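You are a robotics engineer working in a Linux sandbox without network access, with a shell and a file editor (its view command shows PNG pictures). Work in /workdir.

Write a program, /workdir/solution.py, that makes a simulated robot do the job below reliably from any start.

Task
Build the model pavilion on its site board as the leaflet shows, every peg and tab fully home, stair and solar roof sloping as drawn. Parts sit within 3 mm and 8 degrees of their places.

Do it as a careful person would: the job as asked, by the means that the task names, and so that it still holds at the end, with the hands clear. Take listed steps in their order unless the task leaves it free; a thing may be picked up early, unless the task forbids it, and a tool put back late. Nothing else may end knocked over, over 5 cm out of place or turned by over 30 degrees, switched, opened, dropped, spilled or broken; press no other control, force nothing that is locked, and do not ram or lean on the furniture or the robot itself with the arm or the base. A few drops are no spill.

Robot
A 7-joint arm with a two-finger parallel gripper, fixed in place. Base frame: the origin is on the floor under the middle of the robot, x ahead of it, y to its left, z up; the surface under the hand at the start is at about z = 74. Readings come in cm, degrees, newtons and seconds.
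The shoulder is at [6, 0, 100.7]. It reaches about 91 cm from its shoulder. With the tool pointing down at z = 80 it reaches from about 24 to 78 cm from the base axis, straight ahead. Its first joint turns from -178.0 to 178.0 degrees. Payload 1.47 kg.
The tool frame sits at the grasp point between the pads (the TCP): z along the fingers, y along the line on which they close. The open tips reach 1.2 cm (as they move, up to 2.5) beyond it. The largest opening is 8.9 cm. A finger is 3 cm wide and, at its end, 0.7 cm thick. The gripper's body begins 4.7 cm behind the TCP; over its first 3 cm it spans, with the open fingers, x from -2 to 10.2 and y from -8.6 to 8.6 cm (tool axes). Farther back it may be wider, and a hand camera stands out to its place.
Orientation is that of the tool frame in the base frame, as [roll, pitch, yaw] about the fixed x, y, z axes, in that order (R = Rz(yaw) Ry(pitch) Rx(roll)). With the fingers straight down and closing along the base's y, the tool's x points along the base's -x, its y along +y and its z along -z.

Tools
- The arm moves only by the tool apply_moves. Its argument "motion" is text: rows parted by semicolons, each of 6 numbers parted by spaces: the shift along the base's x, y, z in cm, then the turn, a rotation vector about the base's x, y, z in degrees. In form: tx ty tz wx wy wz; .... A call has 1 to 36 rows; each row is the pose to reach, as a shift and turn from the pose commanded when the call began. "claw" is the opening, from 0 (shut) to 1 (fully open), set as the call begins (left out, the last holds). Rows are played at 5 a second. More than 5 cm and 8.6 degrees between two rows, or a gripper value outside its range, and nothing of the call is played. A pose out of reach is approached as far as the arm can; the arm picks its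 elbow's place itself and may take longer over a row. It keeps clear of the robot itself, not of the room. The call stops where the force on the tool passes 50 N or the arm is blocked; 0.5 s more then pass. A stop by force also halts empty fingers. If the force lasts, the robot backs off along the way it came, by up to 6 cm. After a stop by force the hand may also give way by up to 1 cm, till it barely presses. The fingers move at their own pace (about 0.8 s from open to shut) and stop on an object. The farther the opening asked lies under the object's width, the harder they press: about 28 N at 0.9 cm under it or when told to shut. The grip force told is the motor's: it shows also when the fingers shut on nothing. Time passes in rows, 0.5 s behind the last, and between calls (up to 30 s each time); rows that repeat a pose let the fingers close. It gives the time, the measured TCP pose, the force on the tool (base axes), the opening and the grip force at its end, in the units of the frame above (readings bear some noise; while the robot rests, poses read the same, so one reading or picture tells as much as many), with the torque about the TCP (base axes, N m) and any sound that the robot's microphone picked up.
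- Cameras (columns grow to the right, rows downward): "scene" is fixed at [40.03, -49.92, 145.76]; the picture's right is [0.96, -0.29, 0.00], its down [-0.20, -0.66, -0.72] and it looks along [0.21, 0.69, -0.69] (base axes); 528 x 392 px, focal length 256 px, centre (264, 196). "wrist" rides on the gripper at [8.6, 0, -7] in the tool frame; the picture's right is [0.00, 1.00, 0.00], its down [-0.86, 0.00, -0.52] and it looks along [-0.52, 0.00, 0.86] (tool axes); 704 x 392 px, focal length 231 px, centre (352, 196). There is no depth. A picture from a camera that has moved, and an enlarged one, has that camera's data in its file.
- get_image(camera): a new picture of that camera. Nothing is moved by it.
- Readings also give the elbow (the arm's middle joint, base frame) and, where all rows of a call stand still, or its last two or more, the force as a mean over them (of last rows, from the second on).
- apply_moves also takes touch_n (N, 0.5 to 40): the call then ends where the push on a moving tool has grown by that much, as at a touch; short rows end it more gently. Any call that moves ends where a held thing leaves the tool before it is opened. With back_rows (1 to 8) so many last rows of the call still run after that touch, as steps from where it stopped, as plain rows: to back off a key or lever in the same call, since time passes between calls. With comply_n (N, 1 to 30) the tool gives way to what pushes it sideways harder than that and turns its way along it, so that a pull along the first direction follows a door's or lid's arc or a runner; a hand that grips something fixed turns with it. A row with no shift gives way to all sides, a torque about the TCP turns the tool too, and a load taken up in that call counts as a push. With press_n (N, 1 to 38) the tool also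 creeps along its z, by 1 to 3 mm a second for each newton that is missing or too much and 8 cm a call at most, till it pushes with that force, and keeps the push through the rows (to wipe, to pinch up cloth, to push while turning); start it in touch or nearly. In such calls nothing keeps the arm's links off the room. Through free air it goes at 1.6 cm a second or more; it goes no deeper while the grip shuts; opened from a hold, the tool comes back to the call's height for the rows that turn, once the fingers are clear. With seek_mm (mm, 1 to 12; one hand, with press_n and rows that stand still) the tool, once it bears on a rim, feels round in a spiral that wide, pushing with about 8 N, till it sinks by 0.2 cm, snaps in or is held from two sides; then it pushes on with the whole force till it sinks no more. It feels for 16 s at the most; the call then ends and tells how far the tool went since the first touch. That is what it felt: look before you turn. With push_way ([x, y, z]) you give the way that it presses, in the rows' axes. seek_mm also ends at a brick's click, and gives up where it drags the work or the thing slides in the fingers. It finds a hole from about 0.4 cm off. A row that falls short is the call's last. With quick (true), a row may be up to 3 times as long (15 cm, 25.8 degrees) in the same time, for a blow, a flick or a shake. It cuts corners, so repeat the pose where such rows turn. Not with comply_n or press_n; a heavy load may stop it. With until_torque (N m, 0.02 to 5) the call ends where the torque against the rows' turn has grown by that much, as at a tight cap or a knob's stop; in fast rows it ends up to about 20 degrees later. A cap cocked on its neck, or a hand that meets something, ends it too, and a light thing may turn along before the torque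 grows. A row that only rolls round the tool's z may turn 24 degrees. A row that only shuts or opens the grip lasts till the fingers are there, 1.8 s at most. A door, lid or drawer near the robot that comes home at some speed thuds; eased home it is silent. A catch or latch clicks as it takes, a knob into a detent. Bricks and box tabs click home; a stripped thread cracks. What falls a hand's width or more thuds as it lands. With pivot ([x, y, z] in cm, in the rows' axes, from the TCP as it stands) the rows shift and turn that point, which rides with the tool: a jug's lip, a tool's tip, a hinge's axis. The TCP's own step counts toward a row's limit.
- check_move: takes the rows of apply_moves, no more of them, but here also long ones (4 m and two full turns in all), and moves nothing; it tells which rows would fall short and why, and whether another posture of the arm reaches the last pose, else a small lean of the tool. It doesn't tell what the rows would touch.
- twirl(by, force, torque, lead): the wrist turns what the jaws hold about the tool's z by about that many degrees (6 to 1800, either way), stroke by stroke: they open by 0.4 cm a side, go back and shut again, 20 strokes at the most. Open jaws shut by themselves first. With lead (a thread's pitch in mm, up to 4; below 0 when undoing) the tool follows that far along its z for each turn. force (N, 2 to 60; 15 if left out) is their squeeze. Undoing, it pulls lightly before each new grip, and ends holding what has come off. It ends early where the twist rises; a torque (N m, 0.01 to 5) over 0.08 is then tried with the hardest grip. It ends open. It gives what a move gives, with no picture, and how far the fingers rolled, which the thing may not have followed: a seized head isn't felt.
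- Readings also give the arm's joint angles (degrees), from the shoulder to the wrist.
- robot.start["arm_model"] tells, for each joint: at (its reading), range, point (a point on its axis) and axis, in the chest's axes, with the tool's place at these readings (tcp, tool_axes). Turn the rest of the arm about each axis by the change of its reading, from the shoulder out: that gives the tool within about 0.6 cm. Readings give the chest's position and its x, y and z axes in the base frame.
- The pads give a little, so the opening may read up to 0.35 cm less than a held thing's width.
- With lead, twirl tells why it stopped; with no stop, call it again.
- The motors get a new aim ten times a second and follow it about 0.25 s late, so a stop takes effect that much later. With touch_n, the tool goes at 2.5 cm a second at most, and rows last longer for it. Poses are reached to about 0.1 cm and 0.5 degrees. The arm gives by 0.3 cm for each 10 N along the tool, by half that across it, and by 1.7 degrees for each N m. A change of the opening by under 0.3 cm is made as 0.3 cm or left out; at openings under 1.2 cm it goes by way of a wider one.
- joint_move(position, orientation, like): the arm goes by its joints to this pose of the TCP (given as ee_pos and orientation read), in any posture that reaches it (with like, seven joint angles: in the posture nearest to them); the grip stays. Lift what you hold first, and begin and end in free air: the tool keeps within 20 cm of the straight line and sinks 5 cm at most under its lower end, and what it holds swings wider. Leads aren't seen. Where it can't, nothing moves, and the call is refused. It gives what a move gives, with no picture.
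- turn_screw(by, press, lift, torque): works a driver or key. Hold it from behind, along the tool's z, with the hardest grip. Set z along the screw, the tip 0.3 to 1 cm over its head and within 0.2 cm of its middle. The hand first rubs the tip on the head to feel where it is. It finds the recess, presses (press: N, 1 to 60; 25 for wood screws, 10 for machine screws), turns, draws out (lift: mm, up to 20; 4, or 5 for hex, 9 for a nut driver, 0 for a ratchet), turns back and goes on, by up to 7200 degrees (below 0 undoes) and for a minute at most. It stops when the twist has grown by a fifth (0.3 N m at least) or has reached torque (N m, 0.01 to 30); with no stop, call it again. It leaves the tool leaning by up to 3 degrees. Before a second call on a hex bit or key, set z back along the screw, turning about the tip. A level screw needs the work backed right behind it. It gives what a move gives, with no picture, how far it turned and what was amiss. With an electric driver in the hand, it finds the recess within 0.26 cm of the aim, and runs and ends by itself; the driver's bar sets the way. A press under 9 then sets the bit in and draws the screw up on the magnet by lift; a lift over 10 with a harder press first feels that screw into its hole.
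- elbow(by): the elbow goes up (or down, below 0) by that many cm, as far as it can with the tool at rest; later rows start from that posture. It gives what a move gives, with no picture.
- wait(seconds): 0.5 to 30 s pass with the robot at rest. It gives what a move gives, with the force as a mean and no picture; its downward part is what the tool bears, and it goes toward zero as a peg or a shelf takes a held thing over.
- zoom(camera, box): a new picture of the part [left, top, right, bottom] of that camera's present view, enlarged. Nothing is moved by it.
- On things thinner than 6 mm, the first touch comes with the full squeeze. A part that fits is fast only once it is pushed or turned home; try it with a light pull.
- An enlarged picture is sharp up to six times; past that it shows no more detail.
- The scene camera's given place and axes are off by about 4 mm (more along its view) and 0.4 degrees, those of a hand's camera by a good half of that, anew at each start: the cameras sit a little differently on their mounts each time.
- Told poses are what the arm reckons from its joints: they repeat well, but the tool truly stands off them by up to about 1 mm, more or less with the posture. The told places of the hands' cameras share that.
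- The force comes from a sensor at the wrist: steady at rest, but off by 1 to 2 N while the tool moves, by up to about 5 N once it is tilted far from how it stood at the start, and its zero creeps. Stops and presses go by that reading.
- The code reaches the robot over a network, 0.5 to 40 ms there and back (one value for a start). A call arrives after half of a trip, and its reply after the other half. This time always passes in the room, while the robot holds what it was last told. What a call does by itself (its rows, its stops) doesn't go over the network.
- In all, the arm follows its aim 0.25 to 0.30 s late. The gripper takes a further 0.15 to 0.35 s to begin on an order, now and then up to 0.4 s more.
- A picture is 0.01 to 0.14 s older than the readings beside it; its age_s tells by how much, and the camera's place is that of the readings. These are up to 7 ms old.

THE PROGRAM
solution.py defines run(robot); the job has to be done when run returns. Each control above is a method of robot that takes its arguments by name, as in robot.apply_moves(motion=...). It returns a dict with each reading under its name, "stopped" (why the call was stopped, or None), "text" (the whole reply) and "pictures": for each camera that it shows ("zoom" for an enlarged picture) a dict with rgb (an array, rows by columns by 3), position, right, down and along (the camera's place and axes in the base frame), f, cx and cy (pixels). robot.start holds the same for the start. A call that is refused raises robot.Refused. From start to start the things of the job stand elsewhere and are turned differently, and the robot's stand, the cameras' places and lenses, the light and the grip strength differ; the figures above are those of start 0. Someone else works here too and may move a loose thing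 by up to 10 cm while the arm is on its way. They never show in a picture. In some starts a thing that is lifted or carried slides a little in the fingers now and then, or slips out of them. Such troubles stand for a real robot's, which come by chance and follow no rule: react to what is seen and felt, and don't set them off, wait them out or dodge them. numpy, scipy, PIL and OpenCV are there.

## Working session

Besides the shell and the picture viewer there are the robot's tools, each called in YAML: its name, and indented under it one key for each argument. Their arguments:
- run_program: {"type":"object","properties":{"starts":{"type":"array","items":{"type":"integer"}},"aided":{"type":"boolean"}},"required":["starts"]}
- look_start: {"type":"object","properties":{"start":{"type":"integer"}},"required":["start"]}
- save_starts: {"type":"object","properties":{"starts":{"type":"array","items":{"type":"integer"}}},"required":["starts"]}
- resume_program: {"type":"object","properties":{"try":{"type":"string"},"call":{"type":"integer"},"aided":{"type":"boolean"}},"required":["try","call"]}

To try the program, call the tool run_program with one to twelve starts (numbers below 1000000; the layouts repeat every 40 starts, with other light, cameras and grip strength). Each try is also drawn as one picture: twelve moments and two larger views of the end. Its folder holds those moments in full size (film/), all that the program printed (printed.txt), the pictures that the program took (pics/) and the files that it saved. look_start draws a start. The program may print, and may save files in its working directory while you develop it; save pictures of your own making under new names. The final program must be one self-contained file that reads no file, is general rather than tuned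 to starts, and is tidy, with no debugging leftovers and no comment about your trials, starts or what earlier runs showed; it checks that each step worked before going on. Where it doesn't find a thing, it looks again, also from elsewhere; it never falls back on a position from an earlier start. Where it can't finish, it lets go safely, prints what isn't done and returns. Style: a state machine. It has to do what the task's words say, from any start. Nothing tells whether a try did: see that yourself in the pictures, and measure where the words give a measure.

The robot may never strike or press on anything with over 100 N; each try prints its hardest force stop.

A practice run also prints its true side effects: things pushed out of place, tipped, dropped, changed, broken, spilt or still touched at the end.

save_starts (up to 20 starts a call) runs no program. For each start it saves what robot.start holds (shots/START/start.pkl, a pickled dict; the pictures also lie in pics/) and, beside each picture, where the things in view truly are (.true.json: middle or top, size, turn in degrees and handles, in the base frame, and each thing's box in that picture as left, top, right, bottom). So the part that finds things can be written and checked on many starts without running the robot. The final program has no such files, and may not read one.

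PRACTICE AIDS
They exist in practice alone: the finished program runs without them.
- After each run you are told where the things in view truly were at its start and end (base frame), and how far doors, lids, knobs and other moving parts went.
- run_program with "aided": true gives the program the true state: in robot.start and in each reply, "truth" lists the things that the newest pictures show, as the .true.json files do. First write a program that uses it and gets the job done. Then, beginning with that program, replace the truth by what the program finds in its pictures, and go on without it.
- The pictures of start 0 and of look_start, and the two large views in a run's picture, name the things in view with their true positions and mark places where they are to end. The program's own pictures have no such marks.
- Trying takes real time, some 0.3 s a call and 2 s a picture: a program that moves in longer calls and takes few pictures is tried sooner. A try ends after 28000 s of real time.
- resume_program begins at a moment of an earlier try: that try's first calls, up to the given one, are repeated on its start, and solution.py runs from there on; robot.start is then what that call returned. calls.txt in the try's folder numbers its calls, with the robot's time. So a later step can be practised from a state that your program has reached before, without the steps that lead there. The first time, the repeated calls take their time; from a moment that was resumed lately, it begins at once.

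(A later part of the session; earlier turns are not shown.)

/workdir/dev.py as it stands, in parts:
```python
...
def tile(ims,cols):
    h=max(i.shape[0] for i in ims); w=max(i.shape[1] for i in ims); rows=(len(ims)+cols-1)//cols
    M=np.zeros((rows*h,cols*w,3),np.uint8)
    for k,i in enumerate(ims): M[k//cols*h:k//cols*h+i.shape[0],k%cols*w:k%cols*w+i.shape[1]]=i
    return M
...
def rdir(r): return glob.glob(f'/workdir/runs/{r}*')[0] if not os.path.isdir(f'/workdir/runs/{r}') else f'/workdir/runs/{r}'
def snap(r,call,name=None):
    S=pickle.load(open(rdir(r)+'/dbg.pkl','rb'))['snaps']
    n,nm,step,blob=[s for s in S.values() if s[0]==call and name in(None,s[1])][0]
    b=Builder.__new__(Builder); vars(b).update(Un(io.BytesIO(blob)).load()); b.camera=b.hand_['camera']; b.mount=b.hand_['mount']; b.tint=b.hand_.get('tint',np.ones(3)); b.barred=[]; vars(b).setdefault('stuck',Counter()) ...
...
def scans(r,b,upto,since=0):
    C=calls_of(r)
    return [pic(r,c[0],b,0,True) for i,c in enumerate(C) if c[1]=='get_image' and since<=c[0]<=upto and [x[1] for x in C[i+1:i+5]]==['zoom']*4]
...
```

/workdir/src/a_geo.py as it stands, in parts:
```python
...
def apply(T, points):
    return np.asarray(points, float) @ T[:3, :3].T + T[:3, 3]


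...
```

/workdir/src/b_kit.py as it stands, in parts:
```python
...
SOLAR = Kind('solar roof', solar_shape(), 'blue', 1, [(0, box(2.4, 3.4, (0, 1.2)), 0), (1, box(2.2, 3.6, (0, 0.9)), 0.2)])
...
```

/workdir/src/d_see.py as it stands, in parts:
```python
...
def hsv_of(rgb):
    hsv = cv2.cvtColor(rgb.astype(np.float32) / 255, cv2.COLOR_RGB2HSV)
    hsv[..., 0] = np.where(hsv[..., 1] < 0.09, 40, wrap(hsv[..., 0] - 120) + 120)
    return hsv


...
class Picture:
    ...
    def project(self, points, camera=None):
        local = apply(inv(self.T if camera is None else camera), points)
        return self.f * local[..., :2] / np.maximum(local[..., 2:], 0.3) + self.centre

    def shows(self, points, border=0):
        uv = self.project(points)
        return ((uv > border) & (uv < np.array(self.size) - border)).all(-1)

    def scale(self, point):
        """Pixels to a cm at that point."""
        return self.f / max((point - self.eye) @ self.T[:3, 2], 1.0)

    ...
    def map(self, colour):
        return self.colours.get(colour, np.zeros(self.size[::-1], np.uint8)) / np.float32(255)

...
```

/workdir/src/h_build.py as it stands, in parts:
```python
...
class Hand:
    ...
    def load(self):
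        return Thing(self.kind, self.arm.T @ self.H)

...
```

```bash
cd /workdir && cat src/d_see.py
```

```text
# ---------------------------------------------------------------- pictures
TABLE_RGB = np.array([180.0, 160.0, 125.0])
WARM = (-70, 150)
COLOURS = {     # ranges of hue, saturation and value, once the picture is balanced on the table
    'table': [((26, 52), (0.22, 0.48), (0.35, 2))],
    'cream': [((25, 70), (0.11, 0.27), (0.58, 2))],
    'white': [(WARM, (-1, 0.21), (0.55, 2))],
    'pale': [(WARM, (-1, 0.24), (0.3, 2))],
    'paper': [(WARM, (-1, 0.19), (0.5, 2))],
    'grey': [(WARM, (-1, 0.17), (0.3, 0.68)), (WARM, (-1, 0.3), (0.12, 0.5))],
    'dark': [(WARM, (-1, 0.22), (0.1, 0.5))],
    'red': [((-20, 9), (0.5, 2), (0.15, 2))],
    'orange': [((9, 27), (0.6, 2), (0.2, 2))],
    'brown': [((15, 42), (0.4, 0.8), (0.1, 0.52))],
    'gold': [((29, 52), (0.52, 2), (0.25, 2))],
    'yellow': [((30, 55), (0.56, 2), (0.25, 2))],
    'green': [((65, 150), (0.28, 2), (0.1, 2))],
    'teal': [((150, 200), (0.2, 2), (0.12, 2))],
    'blue': [((200, 275), (0.09, 2), (0.12, 2))],
}
SOFTNESS = (5.0, 0.06, 0.08)
SWELL = 0.02    # by about this much a thing may look larger or smaller all round than its model


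@dataclass(eq=False)
class Thing:
    """A thing at a pose. edges: how many points of its edges the last fit looked for; support: the share it found."""
    kind: Kind
    T: np.ndarray
    support: float = 0.0
    edges: float = 0.0

    @property
    def middle(self):
        return apply(self.T, self.kind.shape.middle)


def hsv_of(rgb):
    hsv = cv2.cvtColor(rgb.astype(np.float32) / 255, cv2.COLOR_RGB2HSV)
    hsv[..., 0] = np.where(hsv[..., 1] < 0.09, 40, wrap(hsv[..., 0] - 120) + 120)
    return hsv


def likeness(hsv, colour):
    """From 0 to 1: how well each pixel suits the colour."""
    inside = [np.minimum.reduce([np.minimum(hsv[..., i] - low, high - hsv[..., i]) / SOFTNESS[i]
                                 for i, (low, high) in enumerate(ranges)]) for ranges in COLOURS[colour]]
    return np.clip(np.maximum.reduce(inside) + 0.5, 0, 1).astype(np.float32)


def faces_of(thing, eye):
    """The thing's coloured patches in the order of painting: the colour and points that span each."""
    shape, local = thing.kind.shape, apply(inv(thing.T), eye)
    solids = sorted(shape.solids, key=lambda s: -np.linalg.norm(np.clip(local, s.points.min(0), s.points.max(0)) - local))
    patches = []
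    for solid in solids:
        patches.append((solid.colour, solid.points, True))
        patches += [(colour, outline, False) for colour, outline, normal in shape.marks_on[solid]
                    if normal @ (local - outline[0]) > 0]
    return [(colour, apply(thing.T, points), convex) for colour, points, convex in patches]


def paint(thing, eye, project, size):
    """A picture of the thing in which each pixel holds its colour's number in the thing's palette, from 1."""
    canvas = np.zeros(size[::-1], np.uint8)
    for colour, points, convex in faces_of(thing, eye):
        corners = np.clip((project(points) - 0.5) * 8, -1e6, 1e6).astype(np.int32)
        cv2.fillPoly(canvas, [cv2.convexHull(corners) if convex else corners], thing.kind.shape.palette.index(colour) + 1, shift=3)
    return canvas


def grown(mask, by):
    return cv2.dilate(mask.astype(np.uint8), cv2.getStructuringElement(cv2.MORPH_ELLIPSE, (2 * by + 1,) * 2)) > 0


def bridged(mask, gap):
    """The mask with gaps of up to that many pixels filled."""
    near = cv2.distanceTransform((~mask).astype(np.uint8), cv2.DIST_L2, 5) < gap / 2
    return cv2.distanceTransform(near.astype(np.uint8), cv2.DIST_L2, 5) > gap / 2


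def camera_of(raw):
    return pose(raw['position'], Rotation.from_matrix(np.c_[raw['right'], raw['down'], raw['along']]).as_matrix())


def tint_of(pictures):
    """The gains that undo the cast of the light and the camera: of all large surfaces, the table's wood is the warmest."""
    rgb = np.vstack([cv2.blur(p.rgb, (5, 5))[::8, ::8].reshape(-1, 3) for p in pictures]) + 1.0
    warmth = np.where((rgb[:, 0] > 80) & (rgb[:, 0] > 0.97 * rgb[:, 1]), np.log(rgb[:, 0] / rgb[:, 2]), np.inf)
    large = [w for w in np.arange(0.1, 0.9, 0.01) if np.mean(np.abs(warmth - w) < 0.025) > 0.035]
    gains = TABLE_RGB / np.median(rgb[np.abs(warmth - large[-1] + 0.03) < 0.06], 0) if large else np.ones(3)
    return gains / gains.mean()


class Picture:
    """A picture of the hand's camera.

    mount: the camera's true pose in the frame that the robot tells for it; tint: the gains that undo its colour cast.
    """

    def __init__(self, raw, tool, opening, mount, tint):
        self.told = camera_of(raw)
        self.f, self.centre = raw['f'], np.array([raw['cx'], raw['cy']])
        self.rgb = np.clip(raw['rgb'], 0, 255).astype(np.uint8)
        self.size = self.rgb.shape[1::-1]
        self.tool, self.opening = tool, opening
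        self.adjust(mount, tint)

    def adjust(self, mount, tint):
        self.T, self.tint, self.claims = self.told @ mount, tint, {}
        vars(self).pop('colours', None)

    @property
    def eye(self):
        return self.T[:3, 3]

    def project(self, points, camera=None):
        local = apply(inv(self.T if camera is None else camera), points)
        return self.f * local[..., :2] / np.maximum(local[..., 2:], 0.3) + self.centre

    def shows(self, points, border=0):
        uv = self.project(points)
        return ((uv > border) & (uv < np.array(self.size) - border)).all(-1)

    def scale(self, point):
        """Pixels to a cm at that point."""
        return self.f / max((point - self.eye) @ self.T[:3, 2], 1.0)

    def cast(self, uv, z):
        """Where the pixel's ray meets that height."""
        ray = self.T[:3, :3] @ np.r_[(np.asarray(uv) - self.centre) / self.f, 1]
        return self.eye + ray * (z - self.eye[2]) / min(ray[2], -0.05)

    def flatten(self, image, corner, cell, size):
        """The image as it falls on a level grid with that first corner, cell and size."""
        grid = corner + np.insert(np.dstack(np.meshgrid(*map(np.arange, size))) + 0.5, 2, 0, axis=2) * cell
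        uv = (self.project(grid) - 0.5).astype(np.float32)
        return cv2.remap(image, uv[..., 0], uv[..., 1], cv2.INTER_LINEAR)

    @cached_property
    def fingers(self):
        return [Solid('black', apply(self.tool, box(*block.T))) for block in hand_blocks(self.opening)[:9]]

    @cached_property
    def unhidden(self):
        """The pixels that the hand leaves free."""
        canvas = np.zeros(self.size[::-1], np.uint8)
        for solid in self.fingers:
            cv2.fillConvexPoly(canvas, cv2.convexHull(self.project(solid.points).astype(np.int32)), 1)
        return ~grown(canvas, int(self.f / 50))

    @cached_property
    def colours(self):
        rgb = cv2.GaussianBlur(self.rgb.astype(np.float32), (0, 0), 0.8) * self.tint
        sample = rgb[::4, ::4]
        wood = sample[likeness(hsv_of(sample), 'table') > 0.6]
        if len(wood) > sample[..., 0].size / 25:
            rgb = rgb * TABLE_RGB / np.median(wood, 0)
        hsv = hsv_of(rgb)
        return {colour: (255 * likeness(hsv, colour)).astype(np.uint8) for colour in COLOURS}

    def map(self, colour):
        return self.colours.get(colour, np.zeros(self.size[::-1], np.uint8)) / np.float32(255)

    @cached_property
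    def tones(self):
        """The picture on a scale that shows dark edges as well as bright ones."""
        return np.sqrt(self.rgb + np.float32(10)) * 16

    @cached_property
    def edges(self):
        """The pixels on sharp edges, which soft shadows don't have."""
        fine, coarse = (np.linalg.norm(np.gradient(cv2.GaussianBlur(self.tones, (0, 0), blur), axis=(0, 1)), axis=(0, 3))
                        for blur in (1.0, 3.0))
        return fine - coarse > 1.2 + 2 * np.median(fine)

    def claim(self, thing):
        """Two masks: the pixels whose colour the thing accounts for, and those where it may show edges."""
        key = (thing.kind, thing.T.tobytes())
        if key not in self.claims:
            masks = np.zeros((2, *self.size[::-1]), bool)
            if self.shows(apply(thing.T, thing.kind.shape.cloud)).any():
                canvas = paint(thing, self.eye, self.project, self.size)
                slack = int(np.clip(0.3 * self.scale(thing.middle), 2, 8))
                for number, colour in enumerate(thing.kind.shape.palette, 1):
                    area = grown(canvas == number, slack)
                    masks[0] |= area if colour in ('paper', 'hole') else area & grown(self.map(colour) > 0.3, 1)
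                    masks[1] |= area & grown(canvas != number, slack) if thing.kind in FLAT_KINDS else area
                if thing.kind in FLAT_KINDS:
                    lines = apply(thing.T, thing.kind.shape.outline(apply(inv(thing.T), self.eye))[:, 0])
                    dots = np.zeros(self.size, bool)
                    dots[tuple(self.project(lines[self.shows(lines)]).astype(int).T)] = True
                    masks[1] |= grown(dots.T, slack)
            self.claims[key] = np.packbits(masks, axis=2)
        return np.unpackbits(self.claims[key], axis=2, count=self.size[0]) > 0


def mosaic(whole, quarters):
    """One picture of twice the size from enlarged quarters, each brought to the whole picture's exposure."""
    h, w = whole['rgb'].shape[:2]
    parts = [whole['rgb'][y:y + h // 2, x:x + w // 2] for y in (0, h // 2) for x in (0, w // 2)]
    tiles = [cv2.resize(q['rgb'], (w, h)) * (part.mean((0, 1)) / q['rgb'].mean((0, 1))) for q, part in zip(quarters, parts)]
    rgb = np.vstack([np.hstack(tiles[:2]), np.hstack(tiles[2:])])
    return dict(whole, rgb=rgb, f=2 * whole['f'], cx=2 * whole['cx'], cy=2 * whole['cy'])


# ---------------------------------------------------------------- fitting edges
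class Trace:
    """The edges that a thing should show in a picture, and the picture's contrast across each of them."""

    def __init__(self, thing, picture, others, reach):
        samples = thing.kind.shape.outline(apply(inv(thing.T), picture.eye)) @ thing.T[:3, :3].T
        points = samples[:, 0] + thing.T[:3, 3]
        keep = picture.shows(points, 6)
        for solid in picture.fingers:
            keep &= ~solid.hides(points, picture.eye, 0.06)
        for other in others:
            keep[keep] = ~other.kind.shape.hides(apply(inv(other.T), points[keep]), apply(inv(other.T), picture.eye), -0.08)
        self.picture, self.points = picture, points[keep]
        self.outward = 0.7 * (samples[keep, 2] + samples[keep, 3])
        facing = np.einsum('ni,nki->nk', picture.eye - self.points, samples[keep, 2:])
        self.crease = (facing.min(1) > 0) & (facing[:, 0] != facing[:, 1])
        self.scale = picture.scale(thing.middle)
        self.uv = picture.project(self.points)
        edges = np.linalg.norm(samples[keep, 1], axis=1)
        along = picture.project(self.points + 0.01 * samples[keep, 1] / edges[:, None]) - self.uv
        length = np.linalg.norm(along, axis=1) + 1e-9
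        along /= length[:, None]
        self.weight = np.minimum(length / (0.01 * self.scale), 1)
        self.trust = self.weight * np.minimum(np.sqrt(8 * thing.kind.shape.spacing / edges), 1)   # a long edge errs as one
        self.across = along[:, ::-1] * [-1, 1]
        self.step = max(0.5, self.scale / 80)
        n = int(np.clip(reach * self.scale / self.step, 6, 120)) + 4
        self.shifts = np.arange(-n, n + 1) * self.step
        self.contrast = np.zeros((len(self.points), len(self.shifts)))
        if len(self.points):
            line = self.uv[:, None] + self.across[:, None] * self.shifts[:, None] - 0.5
            strips = [(line + along[:, None] * self.step * k).astype(np.float32) for k in (-3, 0, 3)]
            tones = sum(cv2.remap(picture.tones, s[..., 0], s[..., 1], cv2.INTER_LINEAR, None, cv2.BORDER_REPLICATE)
                        for s in strips) / 3
            self.contrast = 2 * np.linalg.norm(gaussian_filter1d(tones, 1.8, axis=1, order=1), axis=2)

    def slopes(self, frame):
        """Pixels by which each edge moves for small shifts and turns of the thing in that frame, and as it swells."""
        arms = self.points - frame[:3, 3]
        moves = [np.broadcast_to(a, arms.shape) for a in frame[:3, :3].T] + [np.cross(a, arms) for a in frame[:3, :3].T]
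        return np.stack([((self.picture.project(self.points + 1e-3 * m) - self.uv) * self.across).sum(1) / 1e-3
                         for m in moves + [self.outward]], 1)

    def peaks(self):
        """Where the contrast peaks, how clearly: from 0 to 1."""
        c = self.contrast
        return np.where((c >= np.roll(c, 1, 1)) & (c > np.roll(c, -1, 1)), np.clip((c - 1.2) / (c + 3), 0, 1), 0)

    def nearest(self, width):
        """For each edge: the shift in pixels to the clearest peak within about that many cm, and its clearness."""
        peaks = self.peaks()
        near = np.exp(-0.5 * (self.shifts / max(width * self.scale, 1.2)) ** 2)
        rows = np.arange(len(peaks))
        k = np.clip((peaks * near).argmax(1), 1, len(self.shifts) - 2)
        before, top, after = (self.contrast[rows, k + i] for i in (-1, 0, 1))
        fine = np.clip(0.5 * (before - after) / np.minimum(before - 2 * top + after, -1e-9), -1, 1)
        return self.shifts[k] + fine * self.step, peaks[rows, k]

    @property
    def tolerance(self):
        return max(0.7, 0.025 * self.scale)


def moved(T, frame, d):
    return frame @ nudged(np.eye(4), d) @ inv(frame) @ T


def hunt(traces, frame, spread, centre):
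    """The small move that lays most edges on peaks, by a random search that narrows down."""
    rng = np.random.default_rng(0)
    slopes = [t.slopes(frame)[:, :6] / t.step for t in traces]
    peaks = [t.peaks() * t.trust[:, None] for t in traces]
    mean, cover = np.zeros(6), np.diag(spread ** 2)
    for round_ in range(7):
        tries = np.vstack([mean, rng.multivariate_normal(mean, cover, 400)])
        score = np.zeros(len(tries))
        for trace, J, peak in zip(traces, slopes, peaks):
            scatter = np.sqrt(np.mean(np.einsum('ni,ij,nj->n', J, cover, J)))
            blur = max(0.3 * scatter, trace.tolerance / trace.step)
            ridge = gaussian_filter1d(maximum_filter1d(peak, int(1.5 * blur) * 2 + 1, axis=1), 0.6 * blur, axis=1)
            index = np.clip(np.rint(J @ tries.T).astype(int) + peak.shape[1] // 2, 0, peak.shape[1] - 1)
            score += np.take_along_axis(ridge, index, 1).sum(0)
        score = score / sum(t.trust.sum() for t in traces) - 0.004 * (((tries - centre) / spread) ** 2).sum(1)
        best = tries[np.argsort(-score)[:24]]
        mean, cover = best[:8].mean(0), 1.2 * np.cov(best.T) + np.diag(spread ** 2) * 0.05 / 2 ** round_
    return mean


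def fit(thing, pictures, others, spread, frame=None):
    """A copy of the thing with its pose fitted to the edges in the pictures.

    spread: how far off the pose may be, in cm along and degrees about the axes of the frame.
    """
    frame = pose(thing.middle) if frame is None else frame
    spread = np.r_[spread[:3], np.radians(spread[3:])]
    reach = 2.5 * max(spread[:3].max(), spread[3:].max() * thing.kind.shape.radius)
    others = [o for o in others if o is not thing]
    d = np.zeros(6)
    for width in (None, None, 0.08, 0.05, 0.04):
        now = Thing(thing.kind, moved(thing.T, frame, d))
        here = shifted(frame, frame[:3, :3] @ d[:3])
        traces = [Trace(now, p, others, 3 * width if width else reach) for p in pictures]
        traces = [t for t in traces if len(t.points) > 8]
        if not traces:
            return Thing(thing.kind, thing.T)
        if width is None:
            d += hunt(traces, here, spread, -d)
            continue
        J = np.vstack([t.slopes(here) / t.tolerance for t in traces])
        found = [t.nearest(width) for t in traces]
        error = np.concatenate([shift / t.tolerance for t, (shift, _) in zip(traces, found)])
        trust = np.concatenate([t.trust for t in traces])
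        clear = np.concatenate([np.minimum(2 * clearness, 1) for _, clearness in found])
        step, prior = np.zeros(7), np.r_[spread, SWELL] ** -2
        for _ in range(8):
            w = 0.5 * trust * clear / (1 + (error - J @ step) ** 2 / 2) ** 2
            step = np.linalg.solve(J.T @ (J * w[:, None]) + np.diag(prior), J.T @ (w * error) - np.r_[d, 0] * prior)
        d += step[:6]
    faint = thing.kind is COLUMN    # white and round, it shows a soft outline and hardly a crease
    weight, crease = (np.concatenate(values) for values in zip(*[(t.weight, t.crease) for t in traces]))
    shown = clear * (np.abs(error - J @ step) < (2.0 if faint else 1.5))
    support = np.average(shown, weights=weight * np.where(faint & crease, 0.3 + 0.7 * shown, 1))
    return Thing(thing.kind, moved(thing.T, frame, d), float(support), float(weight.sum()))


def evidence(thing, rival, pictures, others):
    """The length of the thing's edges that the rival lacks and the pictures show, less that of those they don't show.

    A crease may well not show, so it counts little against the thing.
    """
    total, spacing = 0.0, thing.kind.shape.spacing
    for picture in pictures:
        mine, theirs = (Trace(t, picture, others, 0.12) for t in (thing, rival))
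        if len(mine.points) and len(theirs.points):
            own = cdist(mine.uv, theirs.uv).min(1) > max(0.12, 0.7 * spacing) * mine.scale + 1
            shift, clearness = mine.nearest(0.04)
            found = np.minimum(2 * clearness, 1) * (np.abs(shift) < 2 * mine.tolerance)
            total += spacing * (own * mine.weight) @ (found - (1 - found) * np.where(mine.crease, 0.2, 1))
    return total
```

```bash
cd /workdir && cat dev.py tmp/u7.py exp/dbg.py; ls runs | tail -20; df -h . | tail -1
```

```text
import glob,pickle,json,sys,time
for _f in sorted(glob.glob('/workdir/src/*.py')): exec(compile(open(_f).read(),_f,'exec'))
np.set_printoptions(suppress=True,precision=3,linewidth=200)
NAMES={'grey lift core':CORE,'white column':COLUMN,'orange wall':WALL,'yellow end wall':END_WALL,'teal window screen':SCREEN,'round tree':ROUND_TREE,'pointed tree':POINTED_TREE,'red stair':STAIRS,'solar roof':SOLAR,'gold lantern':LANTERN,'white upper floor':FLOOR,'grey roof':ROOF,'blue dome':DOME,'model site board':BOARD}
def truth(s):
    out={}
    for c in ('scene','wrist'):
        for x in json.load(open(f'/workdir/shots/{s}/pics/000_{c}.true.json'))['things']: out[(x['name'],tuple(x['centre']))]=x
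    return [x for x in out.values() if x['name'] in NAMES]
def tpose(x):
    k=NAMES[x['name']]; T=level(*x['centre'],x['yaw']); return k,T@pose(-k.shape.middle)
def survey_pics(path,mount=np.eye(4)):
    D=pickle.load(open(path,'rb')); out=[]
    for d in D['log']:
        st=d['state']; T=pose(st['ee_pos'],Rotation.from_euler('xyz',st['orientation'],degrees=True).as_matrix())
        out.append(Picture(mosaic(d['full'],d['tiles']),T,st['width'],mount))
    return out
def draw(p,things,scale=1,col=(255,0,255),others=None):
    im=np.clip(p.rgb,0,255).astype(np.uint8)[...,::-1].copy()
    if scale!=1: im=cv2.resize(im,None,fx=scale,fy=scale,interpolation=cv2.INTER_AREA if scale<1 else cv2.INTER_CUBIC)
    for t in things:
        tr=Trace(t,p,[o for o in (things if others is None else others) if o is not t],0.1)
        for u,v in tr.uv*scale: im[min(int(v),im.shape[0]-1),min(int(u),im.shape[1]-1)]=col
    return im
def tile(ims,cols):
    h=max(i.shape[0] for i in ims); w=max(i.shape[1] for i in ims); rows=(len(ims)+cols-1)//cols
    M=np.zeros((rows*h,cols*w,3),np.uint8)
    for k,i in enumerate(ims): M[k//cols*h:k//cols*h+i.shape[0],k%cols*w:k%cols*w+i.shape[1]]=i
    return M
def world(s):
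    o,K=pickle.load(open(f'tmp/w{s}.pkl','rb')); tb=Table.__new__(Table); tb.z=74.0; tb.outline=o
    return tb,[Thing(globals()[n],T) for n,T in K]
def crop(p,t,things=None,size=240,half=None):
    c=p.project(t.middle); h=(half or t.kind.shape.radius*1.5+0.8)*p.scale(t.middle); k=size/2/h
    M=np.array([[k,0,size/2-k*c[0]+0.5*k-0.5],[0,k,size/2-k*c[1]+0.5*k-0.5]])
    im=cv2.warpAffine(np.clip(p.rgb,0,255).astype(np.uint8)[...,::-1].copy(),M,(size,size),flags=cv2.INTER_CUBIC)
    tr=Trace(t,p,[o for o in things or [] if o is not t],0.1)
    for u,v in (tr.uv-c)*k+size/2:
        if 0<=u<size and 0<=v<size: im[int(v),int(u)]=(255,0,255)
    return im
import io,os
class Un(pickle.Unpickler):
    def persistent_load(s,n): return globals()[n]
def rdir(r): return glob.glob(f'/workdir/runs/{r}*')[0] if not os.path.isdir(f'/workdir/runs/{r}') else f'/workdir/runs/{r}'
def snap(r,call,name=None):
    S=pickle.load(open(rdir(r)+'/dbg.pkl','rb'))['snaps']
    n,nm,step,blob=[s for s in S.values() if s[0]==call and name in(None,s[1])][0]
    b=Builder.__new__(Builder); vars(b).update(Un(io.BytesIO(blob)).load()); b.camera=b.hand_['camera']; b.mount=b.hand_['mount']; b.tint=b.hand_.get('tint',np.ones(3)); b.barred=[]; vars(b).setdefault('stuck',Counter()); vars(b.scene).setdefault('phantoms',[]); return b
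@lru_cache(None)
def calls_of(r):
    """(number as in log.txt, name) of all calls"""
    C=[[int(l.split()[0]),l.split()[3]] for l in open(rdir(r)+'/calls.txt')]
    if r.startswith('026'):
        n=0
        for l in open(rdir(r)+'/log.txt'):
            if l.startswith('   #'): n=int(l.split()[0][1:])
            if l.startswith('['): n=int(l.split()[4])
            if '!! refused' in l:
                k=next(i for i,c in enumerate(C) if c[0]>n and c[1] not in('get_image','zoom'))
                for c in C[k:]: c[0]+=1
    return C
def raw(r,call):
    C=[c[0] for c in calls_of(r) if c[1] in('get_image','zoom')]
    F=sorted([f for f in glob.glob(rdir(r)+'/pics/*.png') if '/000_' not in f],key=lambda f:int(os.path.basename(f).split('_')[0]))
    f=F[C.index(call)-len(C)]; j=json.load(open(f[:-4]+'.json'))
    return dict({k:np.array(v) if isinstance(v,list) else v for k,v in j.items()},rgb=cv2.imread(f)[...,::-1].copy())
def pic(r,call,b,opening=0,scan=False):
    w=raw(r,call)
    if scan: w=mosaic(w,[raw(r,call+i) for i in range(1,5)])
    return Picture(w,camera_of(w)@inv(b.camera),opening,b.mount,b.tint)
def scans(r,b,upto,since=0):
    C=calls_of(r)
    return [pic(r,c[0],b,0,True) for i,c in enumerate(C) if c[1]=='get_image' and since<=c[0]<=upto and [x[1] for x in C[i+1:i+5]]==['zoom']*4]
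@lru_cache(None)
def metas(r):
    C=[c[0] for c in calls_of(r) if c[1] in('get_image','zoom')]
    F=sorted([f for f in glob.glob(rdir(r)+'/pics/*.json') if '/000_' not in f and 'true' not in f],key=lambda f:int(os.path.basename(f).split('_')[0]))
    return [(c,json.load(open(f))) for c,f in zip(C[-len(F):],F[-len(C):])]
@lru_cache(12)
def rawpic(r,c,scan):
    w=raw(r,c); return mosaic(w,[raw(r,c+i) for i in range(1,5)]) if scan else w
def logged(r,n,T,tool,op,f,centre):
    for c,j in metas(r)[::-1]:
        if c<=n and np.linalg.norm(T[:3,3]-j['position'])<0.7 and T[:3,2]@j['along']>0.999 and T[:3,0]@j['right']>0.999:
            for k in (1,2):
                if abs(k*j['f']-f)<0.01 and abs(k*j['cx']-centre[0])<0.01 and abs(k*j['cy']-centre[1])<0.01:
                    p=Picture(rawpic(r,c,k==2),tool,op,np.eye(4),np.ones(3)); p.T=T; return p
def fits(r,kinds=None,who=None,calls=None,most=2):
    for n,w,k,T0,T1,spread,frame,others,ps in pickle.load(open(rdir(r)+'/dbg.pkl','rb'))['fits']:
        if (kinds is None or k in kinds) and (who is None or w in who) and len(ps)<=most and (calls is None or n in calls):
            yield n,w,k,T0,T1,spread,frame,[Thing(globals()[a],T) for a,T in others],[logged(r,n,*p) for p in ps]
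from dev import *
r,c0,c1=sys.argv[1],int(sys.argv[2]),int(sys.argv[3])
b=snap(r,c0,'search'); P=scans(r,b,c1,c0); sc=b.scene
before=list(sc.parts)
t0=time.time(); sc.update(P); print('%.1fs'%(time.time()-t0),'lacking',[k.name for k in sc.lacking()])
new=[t for t in sc.parts if t not in before]; ims=[]
for t in new:
    print(t.kind.name,t.middle,'tilt %.0f sup %.2f merit %.2f'%(tilt_of(t.T),t.support,sc.finder(P,t).merit(t)))
    ims+=[crop(p,t,sc.things(),330) for p in P[:4]]
if len(sys.argv)>4:
    t=Thing(COLUMN,pose([float(a) for a in sys.argv[4:7]])@pose(-COLUMN.shape.middle)); ims+=[crop(p,t,[],330,9) for p in P[:4]]
cv2.imwrite('tmp/a.png',tile(ims,min(4,len(P))))


# ======== development wrapper (not part of the final program)
import pickle,time,traceback,sys,base64
np.set_printoptions(suppress=True,precision=2,linewidth=200)
KN={k:n for n,k in list(globals().items()) if isinstance(k,Kind) and n.isupper()}
LOG=open('log.txt','w'); T0=time.time()
def log(*a): print(*a,file=LOG,flush=True)
class Spy:
    def __init__(s,r): s._r=r; s.start=r.start; s.Refused=r.Refused; s.n=0; s.t=0; s.drop=None
    def __getattr__(s,name):
        def call(**k):
            if name=='apply_moves' and s.drop and k['motion'].count(';')>3:
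                rows=k['motion'].split(';'); n=max(1,int(len(rows)*s.drop.pop(0))); s.drop=None
                r=s._r.apply_moves(motion=';'.join(rows[:n])); s._r.apply_moves(motion='0 0 0 0 0 0',claw=min(1,(r['width']+1)/8.88))
                r=s._r.apply_moves(motion='0 0 0 0 0 0',claw=0); s.n+=3; r['stopped']='made drop'; log('  !! made drop',r['ee_pos']); return r
            try: r=getattr(s._r,name)(**k); s.n+=1
            except s.Refused as e: log('  !! refused',name,str(e)[:150]); raise
            if r.get('stopped') and 'as much as was asked' not in r['stopped']: log('  !! stop',f'#{s.n}',r['stopped'][:70],r['ee_pos'])
            if 'out of reach' in r.get('text',''): log('  !! short',f'#{s.n}',r['text'].split('arm can:')[-1][:90].strip(),r['joint angles'])
            if 'ee_pos' in r:
                s.t=r['t']
                m=k.get('motion',''); kk={a:b for a,b in k.items() if a not in('motion','like','position','orientation')}
                log(f"   #{s.n} {name} n={m.count(';')+1} last=[{' '.join('%.2f'%float(v) for v in m.split(';')[-1].split())}] {kk} -> p={r['ee_pos']} o={r['orientation']} F={r['contact_force']} w={r['width']} g={r['grip_force']} el={r['elbow'][2]} q={[round(a) for a in r['joint angles']]}", ('STOP '+str(r['stopped'])) if r['stopped'] else '', *[l for l in r['text'].split('\n') if 'sound' in l.lower() or 'heard' in l.lower() or 'short' in l.lower()])
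            return r
        return call
SPY=None; SHEET=[]
def crop(p,t,things,size=260):
    c=p.project(t.middle); h=(t.kind.shape.radius*1.15+0.5)*p.scale(t.middle); k=size/2/h
    M=np.array([[k,0,size/2-k*c[0]+0.5*k-0.5],[0,k,size/2-k*c[1]+0.5*k-0.5]])
    im=cv2.warpAffine(np.clip(p.rgb,0,255).astype(np.uint8)[...,::-1].copy(),M,(size,size),flags=cv2.INTER_LINEAR)
    for u,v in (Trace(t,p,things,0.1).uv-c)*k+size/2:
        if 0<=u<size and 0<=v<size: im[int(v),int(u)]=(255,0,255)
    return im
_fit=fit
def fit(thing,pictures,others,spread,frame=None):
    r=_fit(thing,pictures,others,spread,frame)
    who=sys._getframe(1).f_code.co_name
    if who=='<listcomp>': who=sys._getframe(2).f_code.co_name
    if who not in('refined','likeliest','calibrated','verify','review','review_built'):
        d=offset(r.T,thing.T)
        if frame is not None: d=np.r_[frame[:3,:3].T@(apply(r.T@inv(thing.T),frame[:3,3])-frame[:3,3]),frame[:3,:3].T@d[3:]]
        log(f"  fit[{who}] #{SPY.n} {thing.kind.name}: d={d[:3]} r={np.degrees(d[3:])} sup={r.support:.2f} n={r.edges:.0f} at {r.T[:3,3]} tilt {tilt_of(r.T):.1f}")
        im=crop(pictures[0 if thing.kind.shape.radius>7 else -1],r,[o for o in others if o is not thing])
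        cv2.putText(im,f'{SPY.n} {who} {r.support:.2f}',(2,12),0,0.42,(0,255,255),1); SHEET.append(im)
        FITS.append((SPY.n,who,KN.get(thing.kind),thing.T,r.T,spread,frame,[(KN[o.kind],o.T) for o in others if o is not thing],[(p.T,p.tool,p.opening,p.f,p.centre) for p in pictures]))
    return r
FITS=[]
_find=Finder.find
def find(s,kind,*a,**k):
    t0=time.time(); t,m=_find(s,kind,*a,**k)
    log(f"  find {kind.name}: {m:.2f}",*(() if t is None else (t.middle,f'yaw {yaw_of(t.T):.0f} tilt {tilt_of(t.T):.0f} sup {t.support:.2f}')),f'{time.time()-t0:.1f}s'); return t,m
Finder.find=find
_lik=Finder.likeliest
def likeliest(s,t,m):
    r=_lik(s,t,m)
    if r is not t: log(f"  !! flipped[{sys._getframe(1).f_code.co_name}] #{SPY.n} {t.kind.name} tilt {tilt_of(t.T):.0f}>{tilt_of(r.T):.0f} lead {evidence(r,t,s.pictures,s.known)-evidence(t,r,s.pictures,s.known):.1f}")
    return r
Finder.likeliest=likeliest
_ver=Scene.verify
def verify(s,t,pictures,*a):
    r=_ver(s,t,pictures,*a); who=sys._getframe(1).f_code.co_name
    if r is None: log(f"  !! gone[{who}] #{SPY.n} {t.kind.name} {t.middle}")
    elif r.edges and (r.support<0.75 or apart(t.kind,t.T,r.T)[0]>0.25): log(f"  verify[{who}] #{SPY.n} {t.kind.name} sup {r.support:.2f} off",np.array(apart(t.kind,t.T,r.T)))
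    return r
Scene.verify=verify
class Pk(pickle.Pickler):
    def persistent_id(s,o):
        if isinstance(o,Kind): return KN[o]
        if isinstance(o,type) and o.__name__ in('Thing','Scene','Table','Hold','Grasp','Chain'): return o.__name__
class Un(pickle.Unpickler):
    def persistent_load(s,n): return globals()[n]
import io
def dump(b):
    d={k:v for k,v in vars(b).items() if k not in('hand','arm','views','barred')}
    d['hand_']={k:v for k,v in vars(b.hand).items() if k not in('robot','arm')}; d['held_']=b.arm.held
    f=io.BytesIO(); Pk(f).dump(d); return f.getvalue()
DROPS={}; DROPP=0; SEED=0; SCEN=None; CAP=(4500,1300)
def run(robot):
    global SPY
    SPY=Spy(robot); snaps={}; events=[]
    if RESUME:
        n,name,blob=RESUME; b=Builder.__new__(Builder); vars(b).update(Un(io.BytesIO(base64.b64decode(blob))).load()); SPY.n=n
        b.hand=Hand.__new__(Hand); vars(b.hand).update(b.hand_); b.hand.robot=SPY; b.barred=[]; b.tries=Counter(); b.stuck=Counter()
        b.views=[]; b.arm=b.hand.arm=Arm.__new__(Arm); b.arm.robot=SPY; b.arm.chain=b.chain; b.arm.held=b.held_
        b.arm.reading=robot.start if 'ee_pos' in robot.start else SPY.wait(seconds=0.5); b.arm.aim=b.arm.T; state=getattr(b,name)
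    else:
        b=Builder(SPY); state=b.survey
    rng=np.random.default_rng([SEED,int(abs(robot.start.get('ee_pos',[0])[0])*100),int(robot.start['pictures']['wrist']['rgb'].sum()) if 'wrist' in robot.start.get('pictures',{}) else 0])
    drops={k:[rng.uniform(0.1,1.1)] for k in range(20) if rng.random()<DROPP}
    script=SCEN and SCEN(b); top,T1=-1,time.time()
    drops.update({k:list(v) for k,v in DROPS.items()})
    try:
        while state is not None:
            if SCEN and state==b.choose:
                state=next(script,None)
                if state is None: break
            was=state.__name__
            if (b.step or 0)>top: top,T1=b.step,time.time()
            if time.time()-T0>CAP[0] or time.time()-T1>CAP[1]: print('CAPPED at step',b.step); break
            if was=='approach' and b.step>=STOP: break
            log(f"[{was}] step {b.step} call {SPY.n} t={SPY.t:.0f} real={time.time()-T0:.0f}")
            snaps[len(snaps)]=(SPY.n,was,b.step,dump(b))
            if was in('recover','back_off','set_aside','search','lay_down','drag'): events.append(f'{b.step}:{was[:4]}')
            SPY.drop=drops.get(b.step) if was=='carry' and b.seating else None
            n0=SPY.n; state=b.do(state)
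            if was=='insert' and b.hand.H is not None:
                P=b.hand.load.T; d=offset(P,aligned(b.part.kind,b.scene.seat(b.step),P)); log('  == seated',b.part.kind.name,d[:3],np.degrees(d[3:]),'in tool',b.arm.T[:3,:3].T@d[:3],'calls',SPY.n-n0,'->',state and state.__name__)
                if SPY.n-n0>8: events.append(f'{b.step}:hops{(SPY.n-n0)//3}')
            if was=='calibrate': log('  tint',b.hand.tint,'mount',b.hand.mount[:3,3],np.degrees(rotvec(b.hand.mount[:3,:3])),'board',b.scene.board.T[:3,3],yaw_of(b.scene.board.T))
            if was=='choose' and state==b.approach:
                log('  grasp',b.part.kind.name,'G',b.take.grasp.G[:3,3],'z',b.take.grasp.G[:3,2],'w %.1f'%b.take.grasp.width,'costs %.2f %.2f %.2f'%(b.take.grasp.cost,b.take.cost,b.put.cost),'play',b.take.play,b.put.play,'lean %.0f>%.0f'%tuple(angle_between(h.tool[:3,2],-Z) for h in (b.take,b.put)),'seat' if b.seating else f'rest {b.put.T[:3,3]} {-b.put.T[2,:3]}')
    except Exception:
        log(traceback.format_exc()); print(traceback.format_exc()[-600:])
    print('built',len(b.scene.built),'real %.0f s'%(time.time()-T0),*events)
    pickle.dump(dict(snaps=snaps,fits=FITS),open('dbg.pkl','wb'))
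    for i in range(0,len(SHEET),35):
        S=SHEET[i:i+35]; S+=[S[0]*0]*(-len(S)%7)
        cv2.imwrite(f'sheet{i//35}.jpg',np.vstack([np.hstack(S[j:j+7]) for j in range(0,len(S),7)]))
034_start45
034_start46
034_start48
034_start49
035_start50
035_start52
035_start53
035_start54
040_start162
040_start80
040_start84
040_start88
041_start171
041_start217
041_start53
041_start99
042_start138
042_start175
042_start56
042_start85
/dev/vda        252G   11G   71G  14% /
```

```bash
cd /workdir && for r in runs/03[2-5]* runs/04*; do echo -n "$(basename $r) "; grep -m3 "find solar" $r/log.txt | awk '{printf "%s sup %s | ", $4, $(NF-1)}'; grep -m2 "find lantern" $r/log.txt | awk '{printf " L %s sup %s", $3, $(NF-1)}'; echo; done
```

```text
032_start42 1.04 sup 0.88 |  L 1.08 sup 0.84
032_start47 0.98 sup 0.86 |  L 1.37 sup 0.87
032_start51 1.28 sup 0.93 |  L 1.51 sup 0.89
032_start55 1.20 sup 0.80 |  L 1.38 sup 0.85
033_start40 1.00 sup 0.89 |  L 1.40 sup 0.90
033_start41 1.03 sup 0.70 |  L 1.20 sup 0.82
033_start43 1.34 sup 0.95 |  L 1.48 sup 0.89
033_start44 1.28 sup 0.87 |  L 1.24 sup 0.87
034_start45 1.08 sup 0.89 |  L 1.21 sup 0.89
034_start46 1.46 sup 0.95 |  L 1.42 sup 0.90
034_start48 1.30 sup 0.95 |  L 1.21 sup 0.89
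034_start49 1.03 sup 0.82 | 1.54 sup 0.99 |  L 1.50 sup 0.87
035_start50 1.16 sup 0.94 |  L 1.48 sup 0.90
035_start52 1.36 sup 0.94 |  L 1.42 sup 0.86
035_start53 
035_start54 1.33 sup 0.94 |  L 1.30 sup 0.90
040_start162 1.13 sup 0.91 |  L 1.04 sup 0.87
040_start80 1.03 sup 0.91 |  L 1.42 sup 0.90
040_start84 1.09 sup 0.75 |  L 1.01 sup 0.86
040_start88 1.30 sup 0.93 |  L 1.30 sup 0.90
041_start171 1.29 sup 0.93 |  L 1.48 sup 0.89
041_start217 1.22 sup 0.74 |  L 1.42 sup 0.84
041_start53 1.34 sup 0.91 | 1.66 sup 0.94 |  L 1.49 sup 0.86
041_start99 1.33 sup 0.95 |  L 1.48 sup 0.89
042_start138 0.00 sup 0.00 | 0.90 sup 0.70 |  L 1.12 sup 0.88
042_start175 1.30 sup 0.94 |  L 1.45 sup 0.90
042_start56 0.81 sup 0.80 | 1.20 sup 0.92 | 1.38 sup 0.99 |  L 1.49 sup 0.85
042_start85 0.86 sup 0.73 | 1.05 sup 0.73 |  L 1.08 sup 0.86
```

```bash
cd /workdir && for r in 042_start56 042_start138 042_start85; do grep -n -m6 -E "^\[(survey|calibrate|take_stock|search|choose)" runs/$r/log.txt; grep -m3 "find solar" runs/$r/log.txt; done
```

```text
1:[survey] step 0 call 0 t=0 real=0
20:[calibrate] step 0 call 49 t=25 real=33
30:[take_stock] step 0 call 77 t=49 real=55
66:[search] step 0 call 77 t=49 real=227
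85:[choose] step 0 call 120 t=100 real=280
122:[choose] step 0 call 149 t=162 real=322
  find solar roof: 0.81 [ 31.86 -57.61  75.11] yaw 49 tilt 25 sup 0.80 58.0s
  find solar roof: 1.20 [ 31.64 -57.41  75.04] yaw -131 tilt 1 sup 0.92 6.3s
  find solar roof: 1.38 [ 37.21 -47.35  76.18] yaw -102 tilt 0 sup 0.99 2.8s
1:[survey] step 0 call 0 t=0 real=0
18:[calibrate] step 0 call 49 t=24 real=31
30:[take_stock] step 0 call 84 t=49 real=58
64:[search] step 0 call 84 t=49 real=236
82:[choose] step 0 call 127 t=99 real=292
109:[choose] step 0 call 146 t=144 real=322
  find solar roof: 0.00 51.2s
  find solar roof: 0.90 [58.57  2.97 75.1 ] yaw 107 tilt 3 sup 0.70 6.8s
1:[survey] step 0 call 0 t=0 real=0
19:[calibrate] step 0 call 50 t=22 real=31
31:[take_stock] step 0 call 85 t=46 real=59
72:[search] step 0 call 85 t=46 real=235
89:[choose] step 0 call 128 t=96 real=289
119:[choose] step 0 call 150 t=146 real=324
  find solar roof: 0.86 [73.62 -2.63 75.24] yaw 149 tilt 1 sup 0.73 57.5s
  find solar roof: 1.05 [73.62 -2.65 75.22] yaw 148 tilt 2 sup 0.73 7.2s
```

```bash
cd /workdir && cat > tmp/s1.py <<'E'
from dev import *
ims=[]
for r,c in (('042_start56',120),('042_start138',127),('042_start85',128),('033_start40',None)):
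    S=pickle.load(open(rdir(r)+'/dbg.pkl','rb'))['snaps']
    ts=[s for s in S.values() if s[1]=='take_stock'][0][0]
    ch=[s for s in S.values() if s[1]=='choose'][0][0]
    b=snap(r,ch,'choose'); P=scans(r,b,ts); sc=b.scene
    t=[t for t in sc.loose if t.kind is SOLAR][0]
    P=sorted([p for p in P if p.shows(t.middle,10)],key=lambda p:np.linalg.norm(p.eye-t.middle))[:4]
    for p in P:
        c=p.project(t.middle); h=3.6*p.scale(t.middle); size=200; k=size/2/h
        M=np.array([[k,0,size/2-k*c[0]+0.5*k-0.5],[0,k,size/2-k*c[1]+0.5*k-0.5]])
        ims.append(cv2.warpAffine(p.rgb[...,::-1].copy(),M,(size,size),flags=cv2.INTER_CUBIC))
        m=np.dstack([p.map('blue'),p.map('white'),p.map('dark')])*255
        ims.append(cv2.warpAffine(m.astype(np.uint8),M,(size,size),flags=cv2.INTER_NEAREST))
        rgb=cv2.GaussianBlur(p.rgb.astype(np.float32),(0,0),0.8)*p.tint
        u,v=p.project(apply(t.T,(0,0,1.335))).astype(int)
        print(r,'scale %.1f'%p.scale(t.middle),rgb[v,u],hsv_of(rgb[v:v+1,u:u+1])[0,0])
    ims+=[np.zeros((200,200,3),np.uint8)]*(8-2*len(P))
cv2.imwrite('tmp/a.png',tile(ims,8))
E
PYTHONPATH=$PYTHONPATH:. python3 tmp/s1.py
```

```text
042_start56 scale 10.1 [136.653 133.9   143.657] [40.     0.068  0.563]
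042_start56 scale 10.1 [ 91.626  91.287 107.549] [241.25    0.151   0.422]
042_start56 scale 10.4 [44.802 52.857 85.358] [228.083   0.475   0.335]
042_start56 scale 10.7 [159.819 159.015 172.05 ] [40.     0.076  0.675]
042_start138 scale 10.1 [156.072 153.683 165.882] [40.     0.074  0.651]
042_start138 scale 10.3 [ 65.003  73.687 114.525] [229.479   0.432   0.449]
042_start138 scale 10.2 [ 75.004  80.403 113.848] [231.66    0.341   0.446]
042_start138 scale 9.0 [124.845 124.961 148.039] [239.702   0.157   0.581]
042_start85 scale 10.3 [ 58.406  67.653 107.806] [228.768   0.458   0.423]
042_start85 scale 10.3 [ 71.193  81.08  126.325] [229.239   0.436   0.495]
042_start85 scale 10.6 [52.779 61.11  98.263] [229.01    0.463   0.385]
042_start85 scale 9.9 [104.054 106.444 137.599] [235.725   0.244   0.54 ]
033_start40 scale 10.4 [ 56.112  65.735 112.472] [229.755   0.501   0.441]
033_start40 scale 10.4 [ 54.968  64.316 109.916] [229.792   0.5     0.431]
033_start40 scale 10.4 [ 66.708  76.943 122.366] [228.967   0.455   0.48 ]
033_start40 scale 8.9 [ 83.884  89.077 115.676] [230.199   0.275   0.454]
```

View /workdir/tmp/a.png

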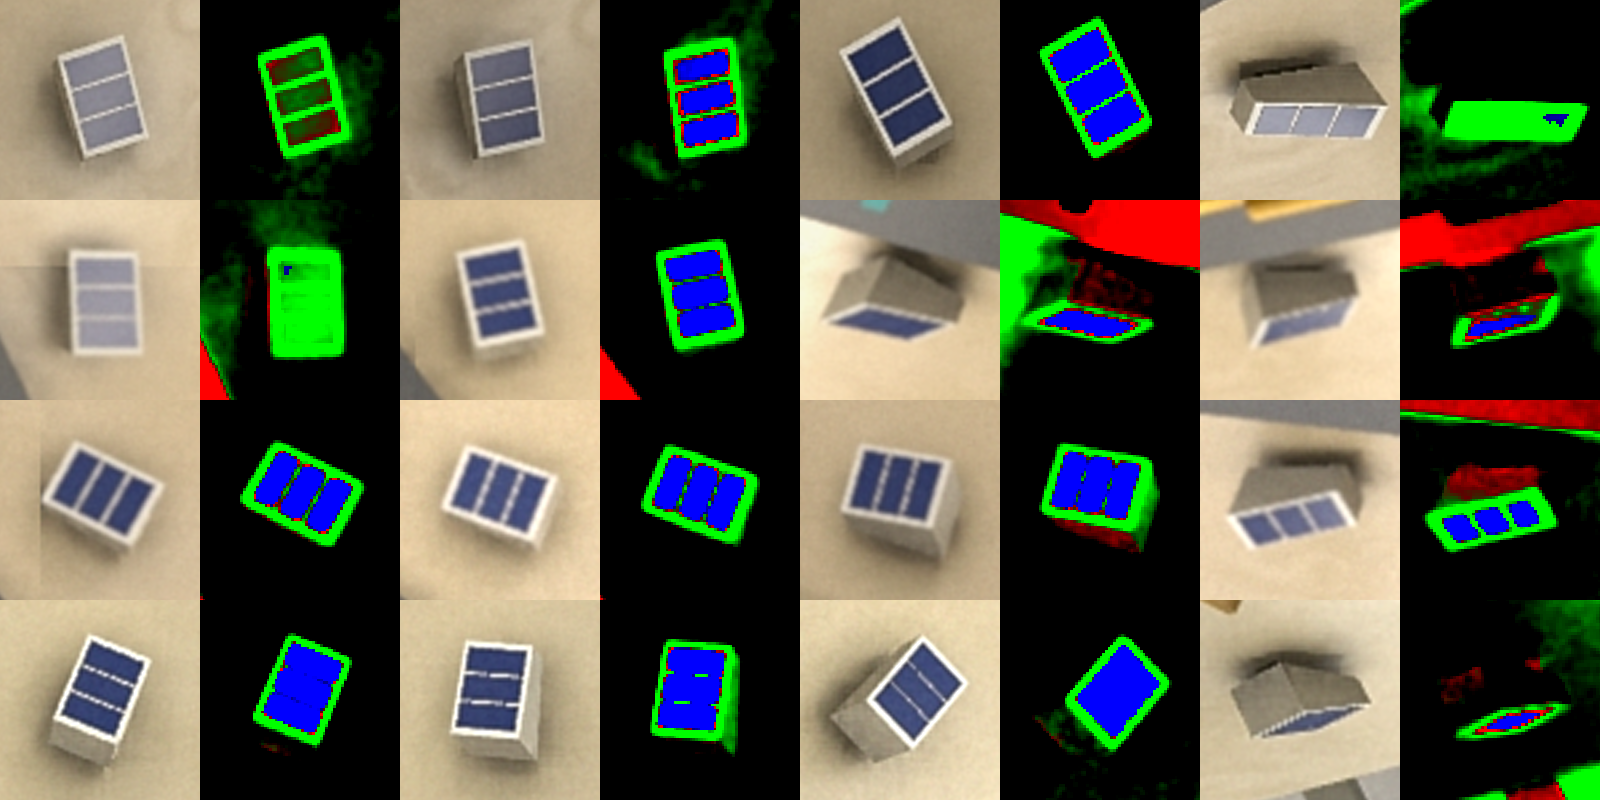

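```bash
cd /workdir && sed -n 60,212p src/a_geo.py
```

```text
def angle_between(a, b):
    return np.degrees(np.arctan2(np.linalg.norm(np.cross(a, b)), np.dot(a, b)))


def yaw_of(T):
    return np.degrees(np.arctan2(T[1, 0] - T[0, 1], T[0, 0] + T[1, 1]))


def tilt_of(T):
    return np.degrees(np.arccos(np.clip(T[2, 2], -1, 1)))


def wrap(degrees, period=360.0):
    return (degrees + period / 2) % period - period / 2


# ---------------------------------------------------------------- shapes
def box(x, y, z):
    """Corners of a box; each argument is a width about zero or a (from, to) pair."""
    spans = [(-s / 2, s / 2) if np.isscalar(s) else s for s in (x, y, z)]
    return np.array(list(itertools.product(*spans)), float)


def bevelled(x, y, z, bevel):
    corners = box(x, y, z)
    inward = np.sign(corners.mean(0) - corners) * bevel
    return np.vstack([corners + inward * (1 - axis) for axis in np.eye(3)])


def circle(r, z, x=0.0, y=0.0, n=32):
    a = np.arange(n) * 2 * np.pi / n
    r = r * (1 + np.pi ** 2 / (3 * n * n))
    return np.c_[x + r * np.cos(a), y + r * np.sin(a), np.full(n, float(z))]


def lathe(profile, x=0.0, y=0.0):
    return np.vstack([circle(r, z, x, y) for r, z in profile])


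def rectangle(w, h, z, x=0.0, y=0.0):
    return np.array([[-w, -h, 0], [w, -h, 0], [w, h, 0], [-w, h, 0]]) / 2 + [x, y, z]


def upright_patch(w, z0, z1, y):
    return np.array([[-w / 2, y, z0], [w / 2, y, z0], [w / 2, y, z1], [-w / 2, y, z1]])


def along_edge(a, b, spacing):
    n = max(1, int(np.linalg.norm(b - a) / spacing))
    return a + np.outer((np.arange(n) + 0.5) / n, b - a)


class Solid:
    """A convex body of one colour."""

    def __init__(self, colour, points):
        self.hull = ConvexHull(points)
        self.colour = colour
        self.points = self.hull.points[self.hull.vertices]
        self.planes = np.unique(self.hull.equations.round(5), axis=0)
        wedges = self.hull.points[self.hull.simplices] - self.points[0]
        self.centre = self.points[0] + np.average(wedges.sum(1) / 4, 0, np.abs(np.linalg.det(wedges)))

    def edges(self):
        """Both ends and both face normals of each edge."""
        normals = self.hull.equations[:, :3]
        for face, neighbours in enumerate(self.hull.neighbors):
            for corner, other in enumerate(neighbours):
                if other > face and normals[face] @ normals[other] < 0.99999:
                    a, b = self.hull.points[np.delete(self.hull.simplices[face], corner)]
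                    yield a, b, normals[face], normals[other]

    def depth(self, points):
        return -(points @ self.planes[:, :3].T + self.planes[:, 3]).max(1)

    def hides(self, points, eye, grow):
        """Which of the points the body, grown by that much, hides from the eye."""
        start = points @ self.planes[:, :3].T + self.planes[:, 3] - grow
        rate = (eye - points) @ self.planes[:, :3].T
        cross = -start / np.where(np.abs(rate) < 1e-9, 1e-9, rate)
        enter = np.where(rate <= -1e-9, cross, 0).max(1)
        leave = np.where(rate > -1e-9, cross, 1).min(1)
        return np.maximum(enter, 0) < np.minimum(leave, 1)


class Shape:
    """Convex solids with marks on them: (colour, outline, normal) of holes and painted patches."""

    def __init__(self, solids, marks=(), spacing=0.15):
        self.solids = [Solid(colour, points) for colour, points in solids]
        self.marks = list(marks)
        self.points = np.vstack([s.points for s in self.solids])
        self.middle = (self.points.min(0) + self.points.max(0)) / 2
        self.radius = np.linalg.norm(self.points - self.middle, axis=1).max()
        self.centre = np.average([s.centre for s in self.solids], 0, [s.hull.volume for s in self.solids])
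        self.blocks = np.array([(s.points.min(0), s.points.max(0)) for s in self.solids])
        self.palette = list(dict.fromkeys([s.colour for s in self.solids] + [m[0] for m in self.marks]))
        self.marks_on = {s: [m for m in self.marks if s is max(self.solids, key=lambda o: o.depth(m[1]).mean())]
                         for s in self.solids}
        self.spacing = spacing

    @cached_property
    def samples(self):
        """Points along all edges; the rows hold the point, its edge as a vector and the two face normals."""
        rows = []
        for solid in self.solids:
            own = np.array([(p, b - a, n1, n2) for a, b, n1, n2 in solid.edges() for p in along_edge(a, b, self.spacing)])
            for other in self.solids:
                if other is not solid:
                    own = own[other.depth(own[:, 0]) < -0.005]
            rows += list(own)
        for _, outline, normal in self.marks:
            for a, b in zip(outline, np.roll(outline, -1, 0)):
                rows += [(p, b - a, normal, normal) for p in along_edge(a, b, min(self.spacing, 0.2))]
        return np.array(rows)

    @cached_property
    def cloud(self):
        """The corners and a thinned set of points along the edges."""
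        points = np.vstack([self.points, self.samples[:, 0]])
        return points[np.unique((points / 0.3).round(), axis=0, return_index=True)[1]]

    def depth(self, points):
        return np.max([solid.depth(points) for solid in self.solids], 0)

    def hides(self, points, eye, grow):
        rays = (points - eye) / np.linalg.norm(points - eye, axis=1)[:, None]
        near = np.linalg.norm(np.cross(rays, self.middle - eye), axis=1) < self.radius + 0.1
        hidden = np.zeros(len(points), bool)
        for solid in self.solids if near.any() else ():
            hidden[near] |= solid.hides(points[near], eye, grow)
        return hidden

    def outline(self, eye):
        """The samples that show as edges from the eye: silhouettes, sharp creases and marks."""
        s = self.samples
        view = eye - s[:, 0]
        view /= np.linalg.norm(view, axis=1)[:, None]
        facing = np.einsum('ni,nki->nk', view, s[:, 2:])
        bend = (s[:, 2] * s[:, 3]).sum(1)
        sharp = (bend < 0.75) | (bend > 0.999999)
        s = s[(facing[:, 0] * facing[:, 1] < 0) | (sharp & (facing.min(1) > 0.12))]
        return s[~self.hides(s[:, 0], eye, -0.01)]

    def footings(self):
        """For each face of the hull: the way that points down when the shape lies on it, and its tipping angle."""
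        for plane in np.unique(ConvexHull(self.points).equations.round(4), axis=0):
            face = self.points[np.abs(self.points @ plane[:3] + plane[3]) < 0.004]
            across = np.linalg.svd(plane[None, :3])[2][1:]
            flat = cv2.convexHull(((face - self.centre) @ across.T).astype(np.float32))
            margin = cv2.pointPolygonTest(flat, (0.0, 0.0), True)
            yield unit(plane[:3]), np.degrees(np.arctan2(margin, -(self.centre @ plane[:3] + plane[3])))
```

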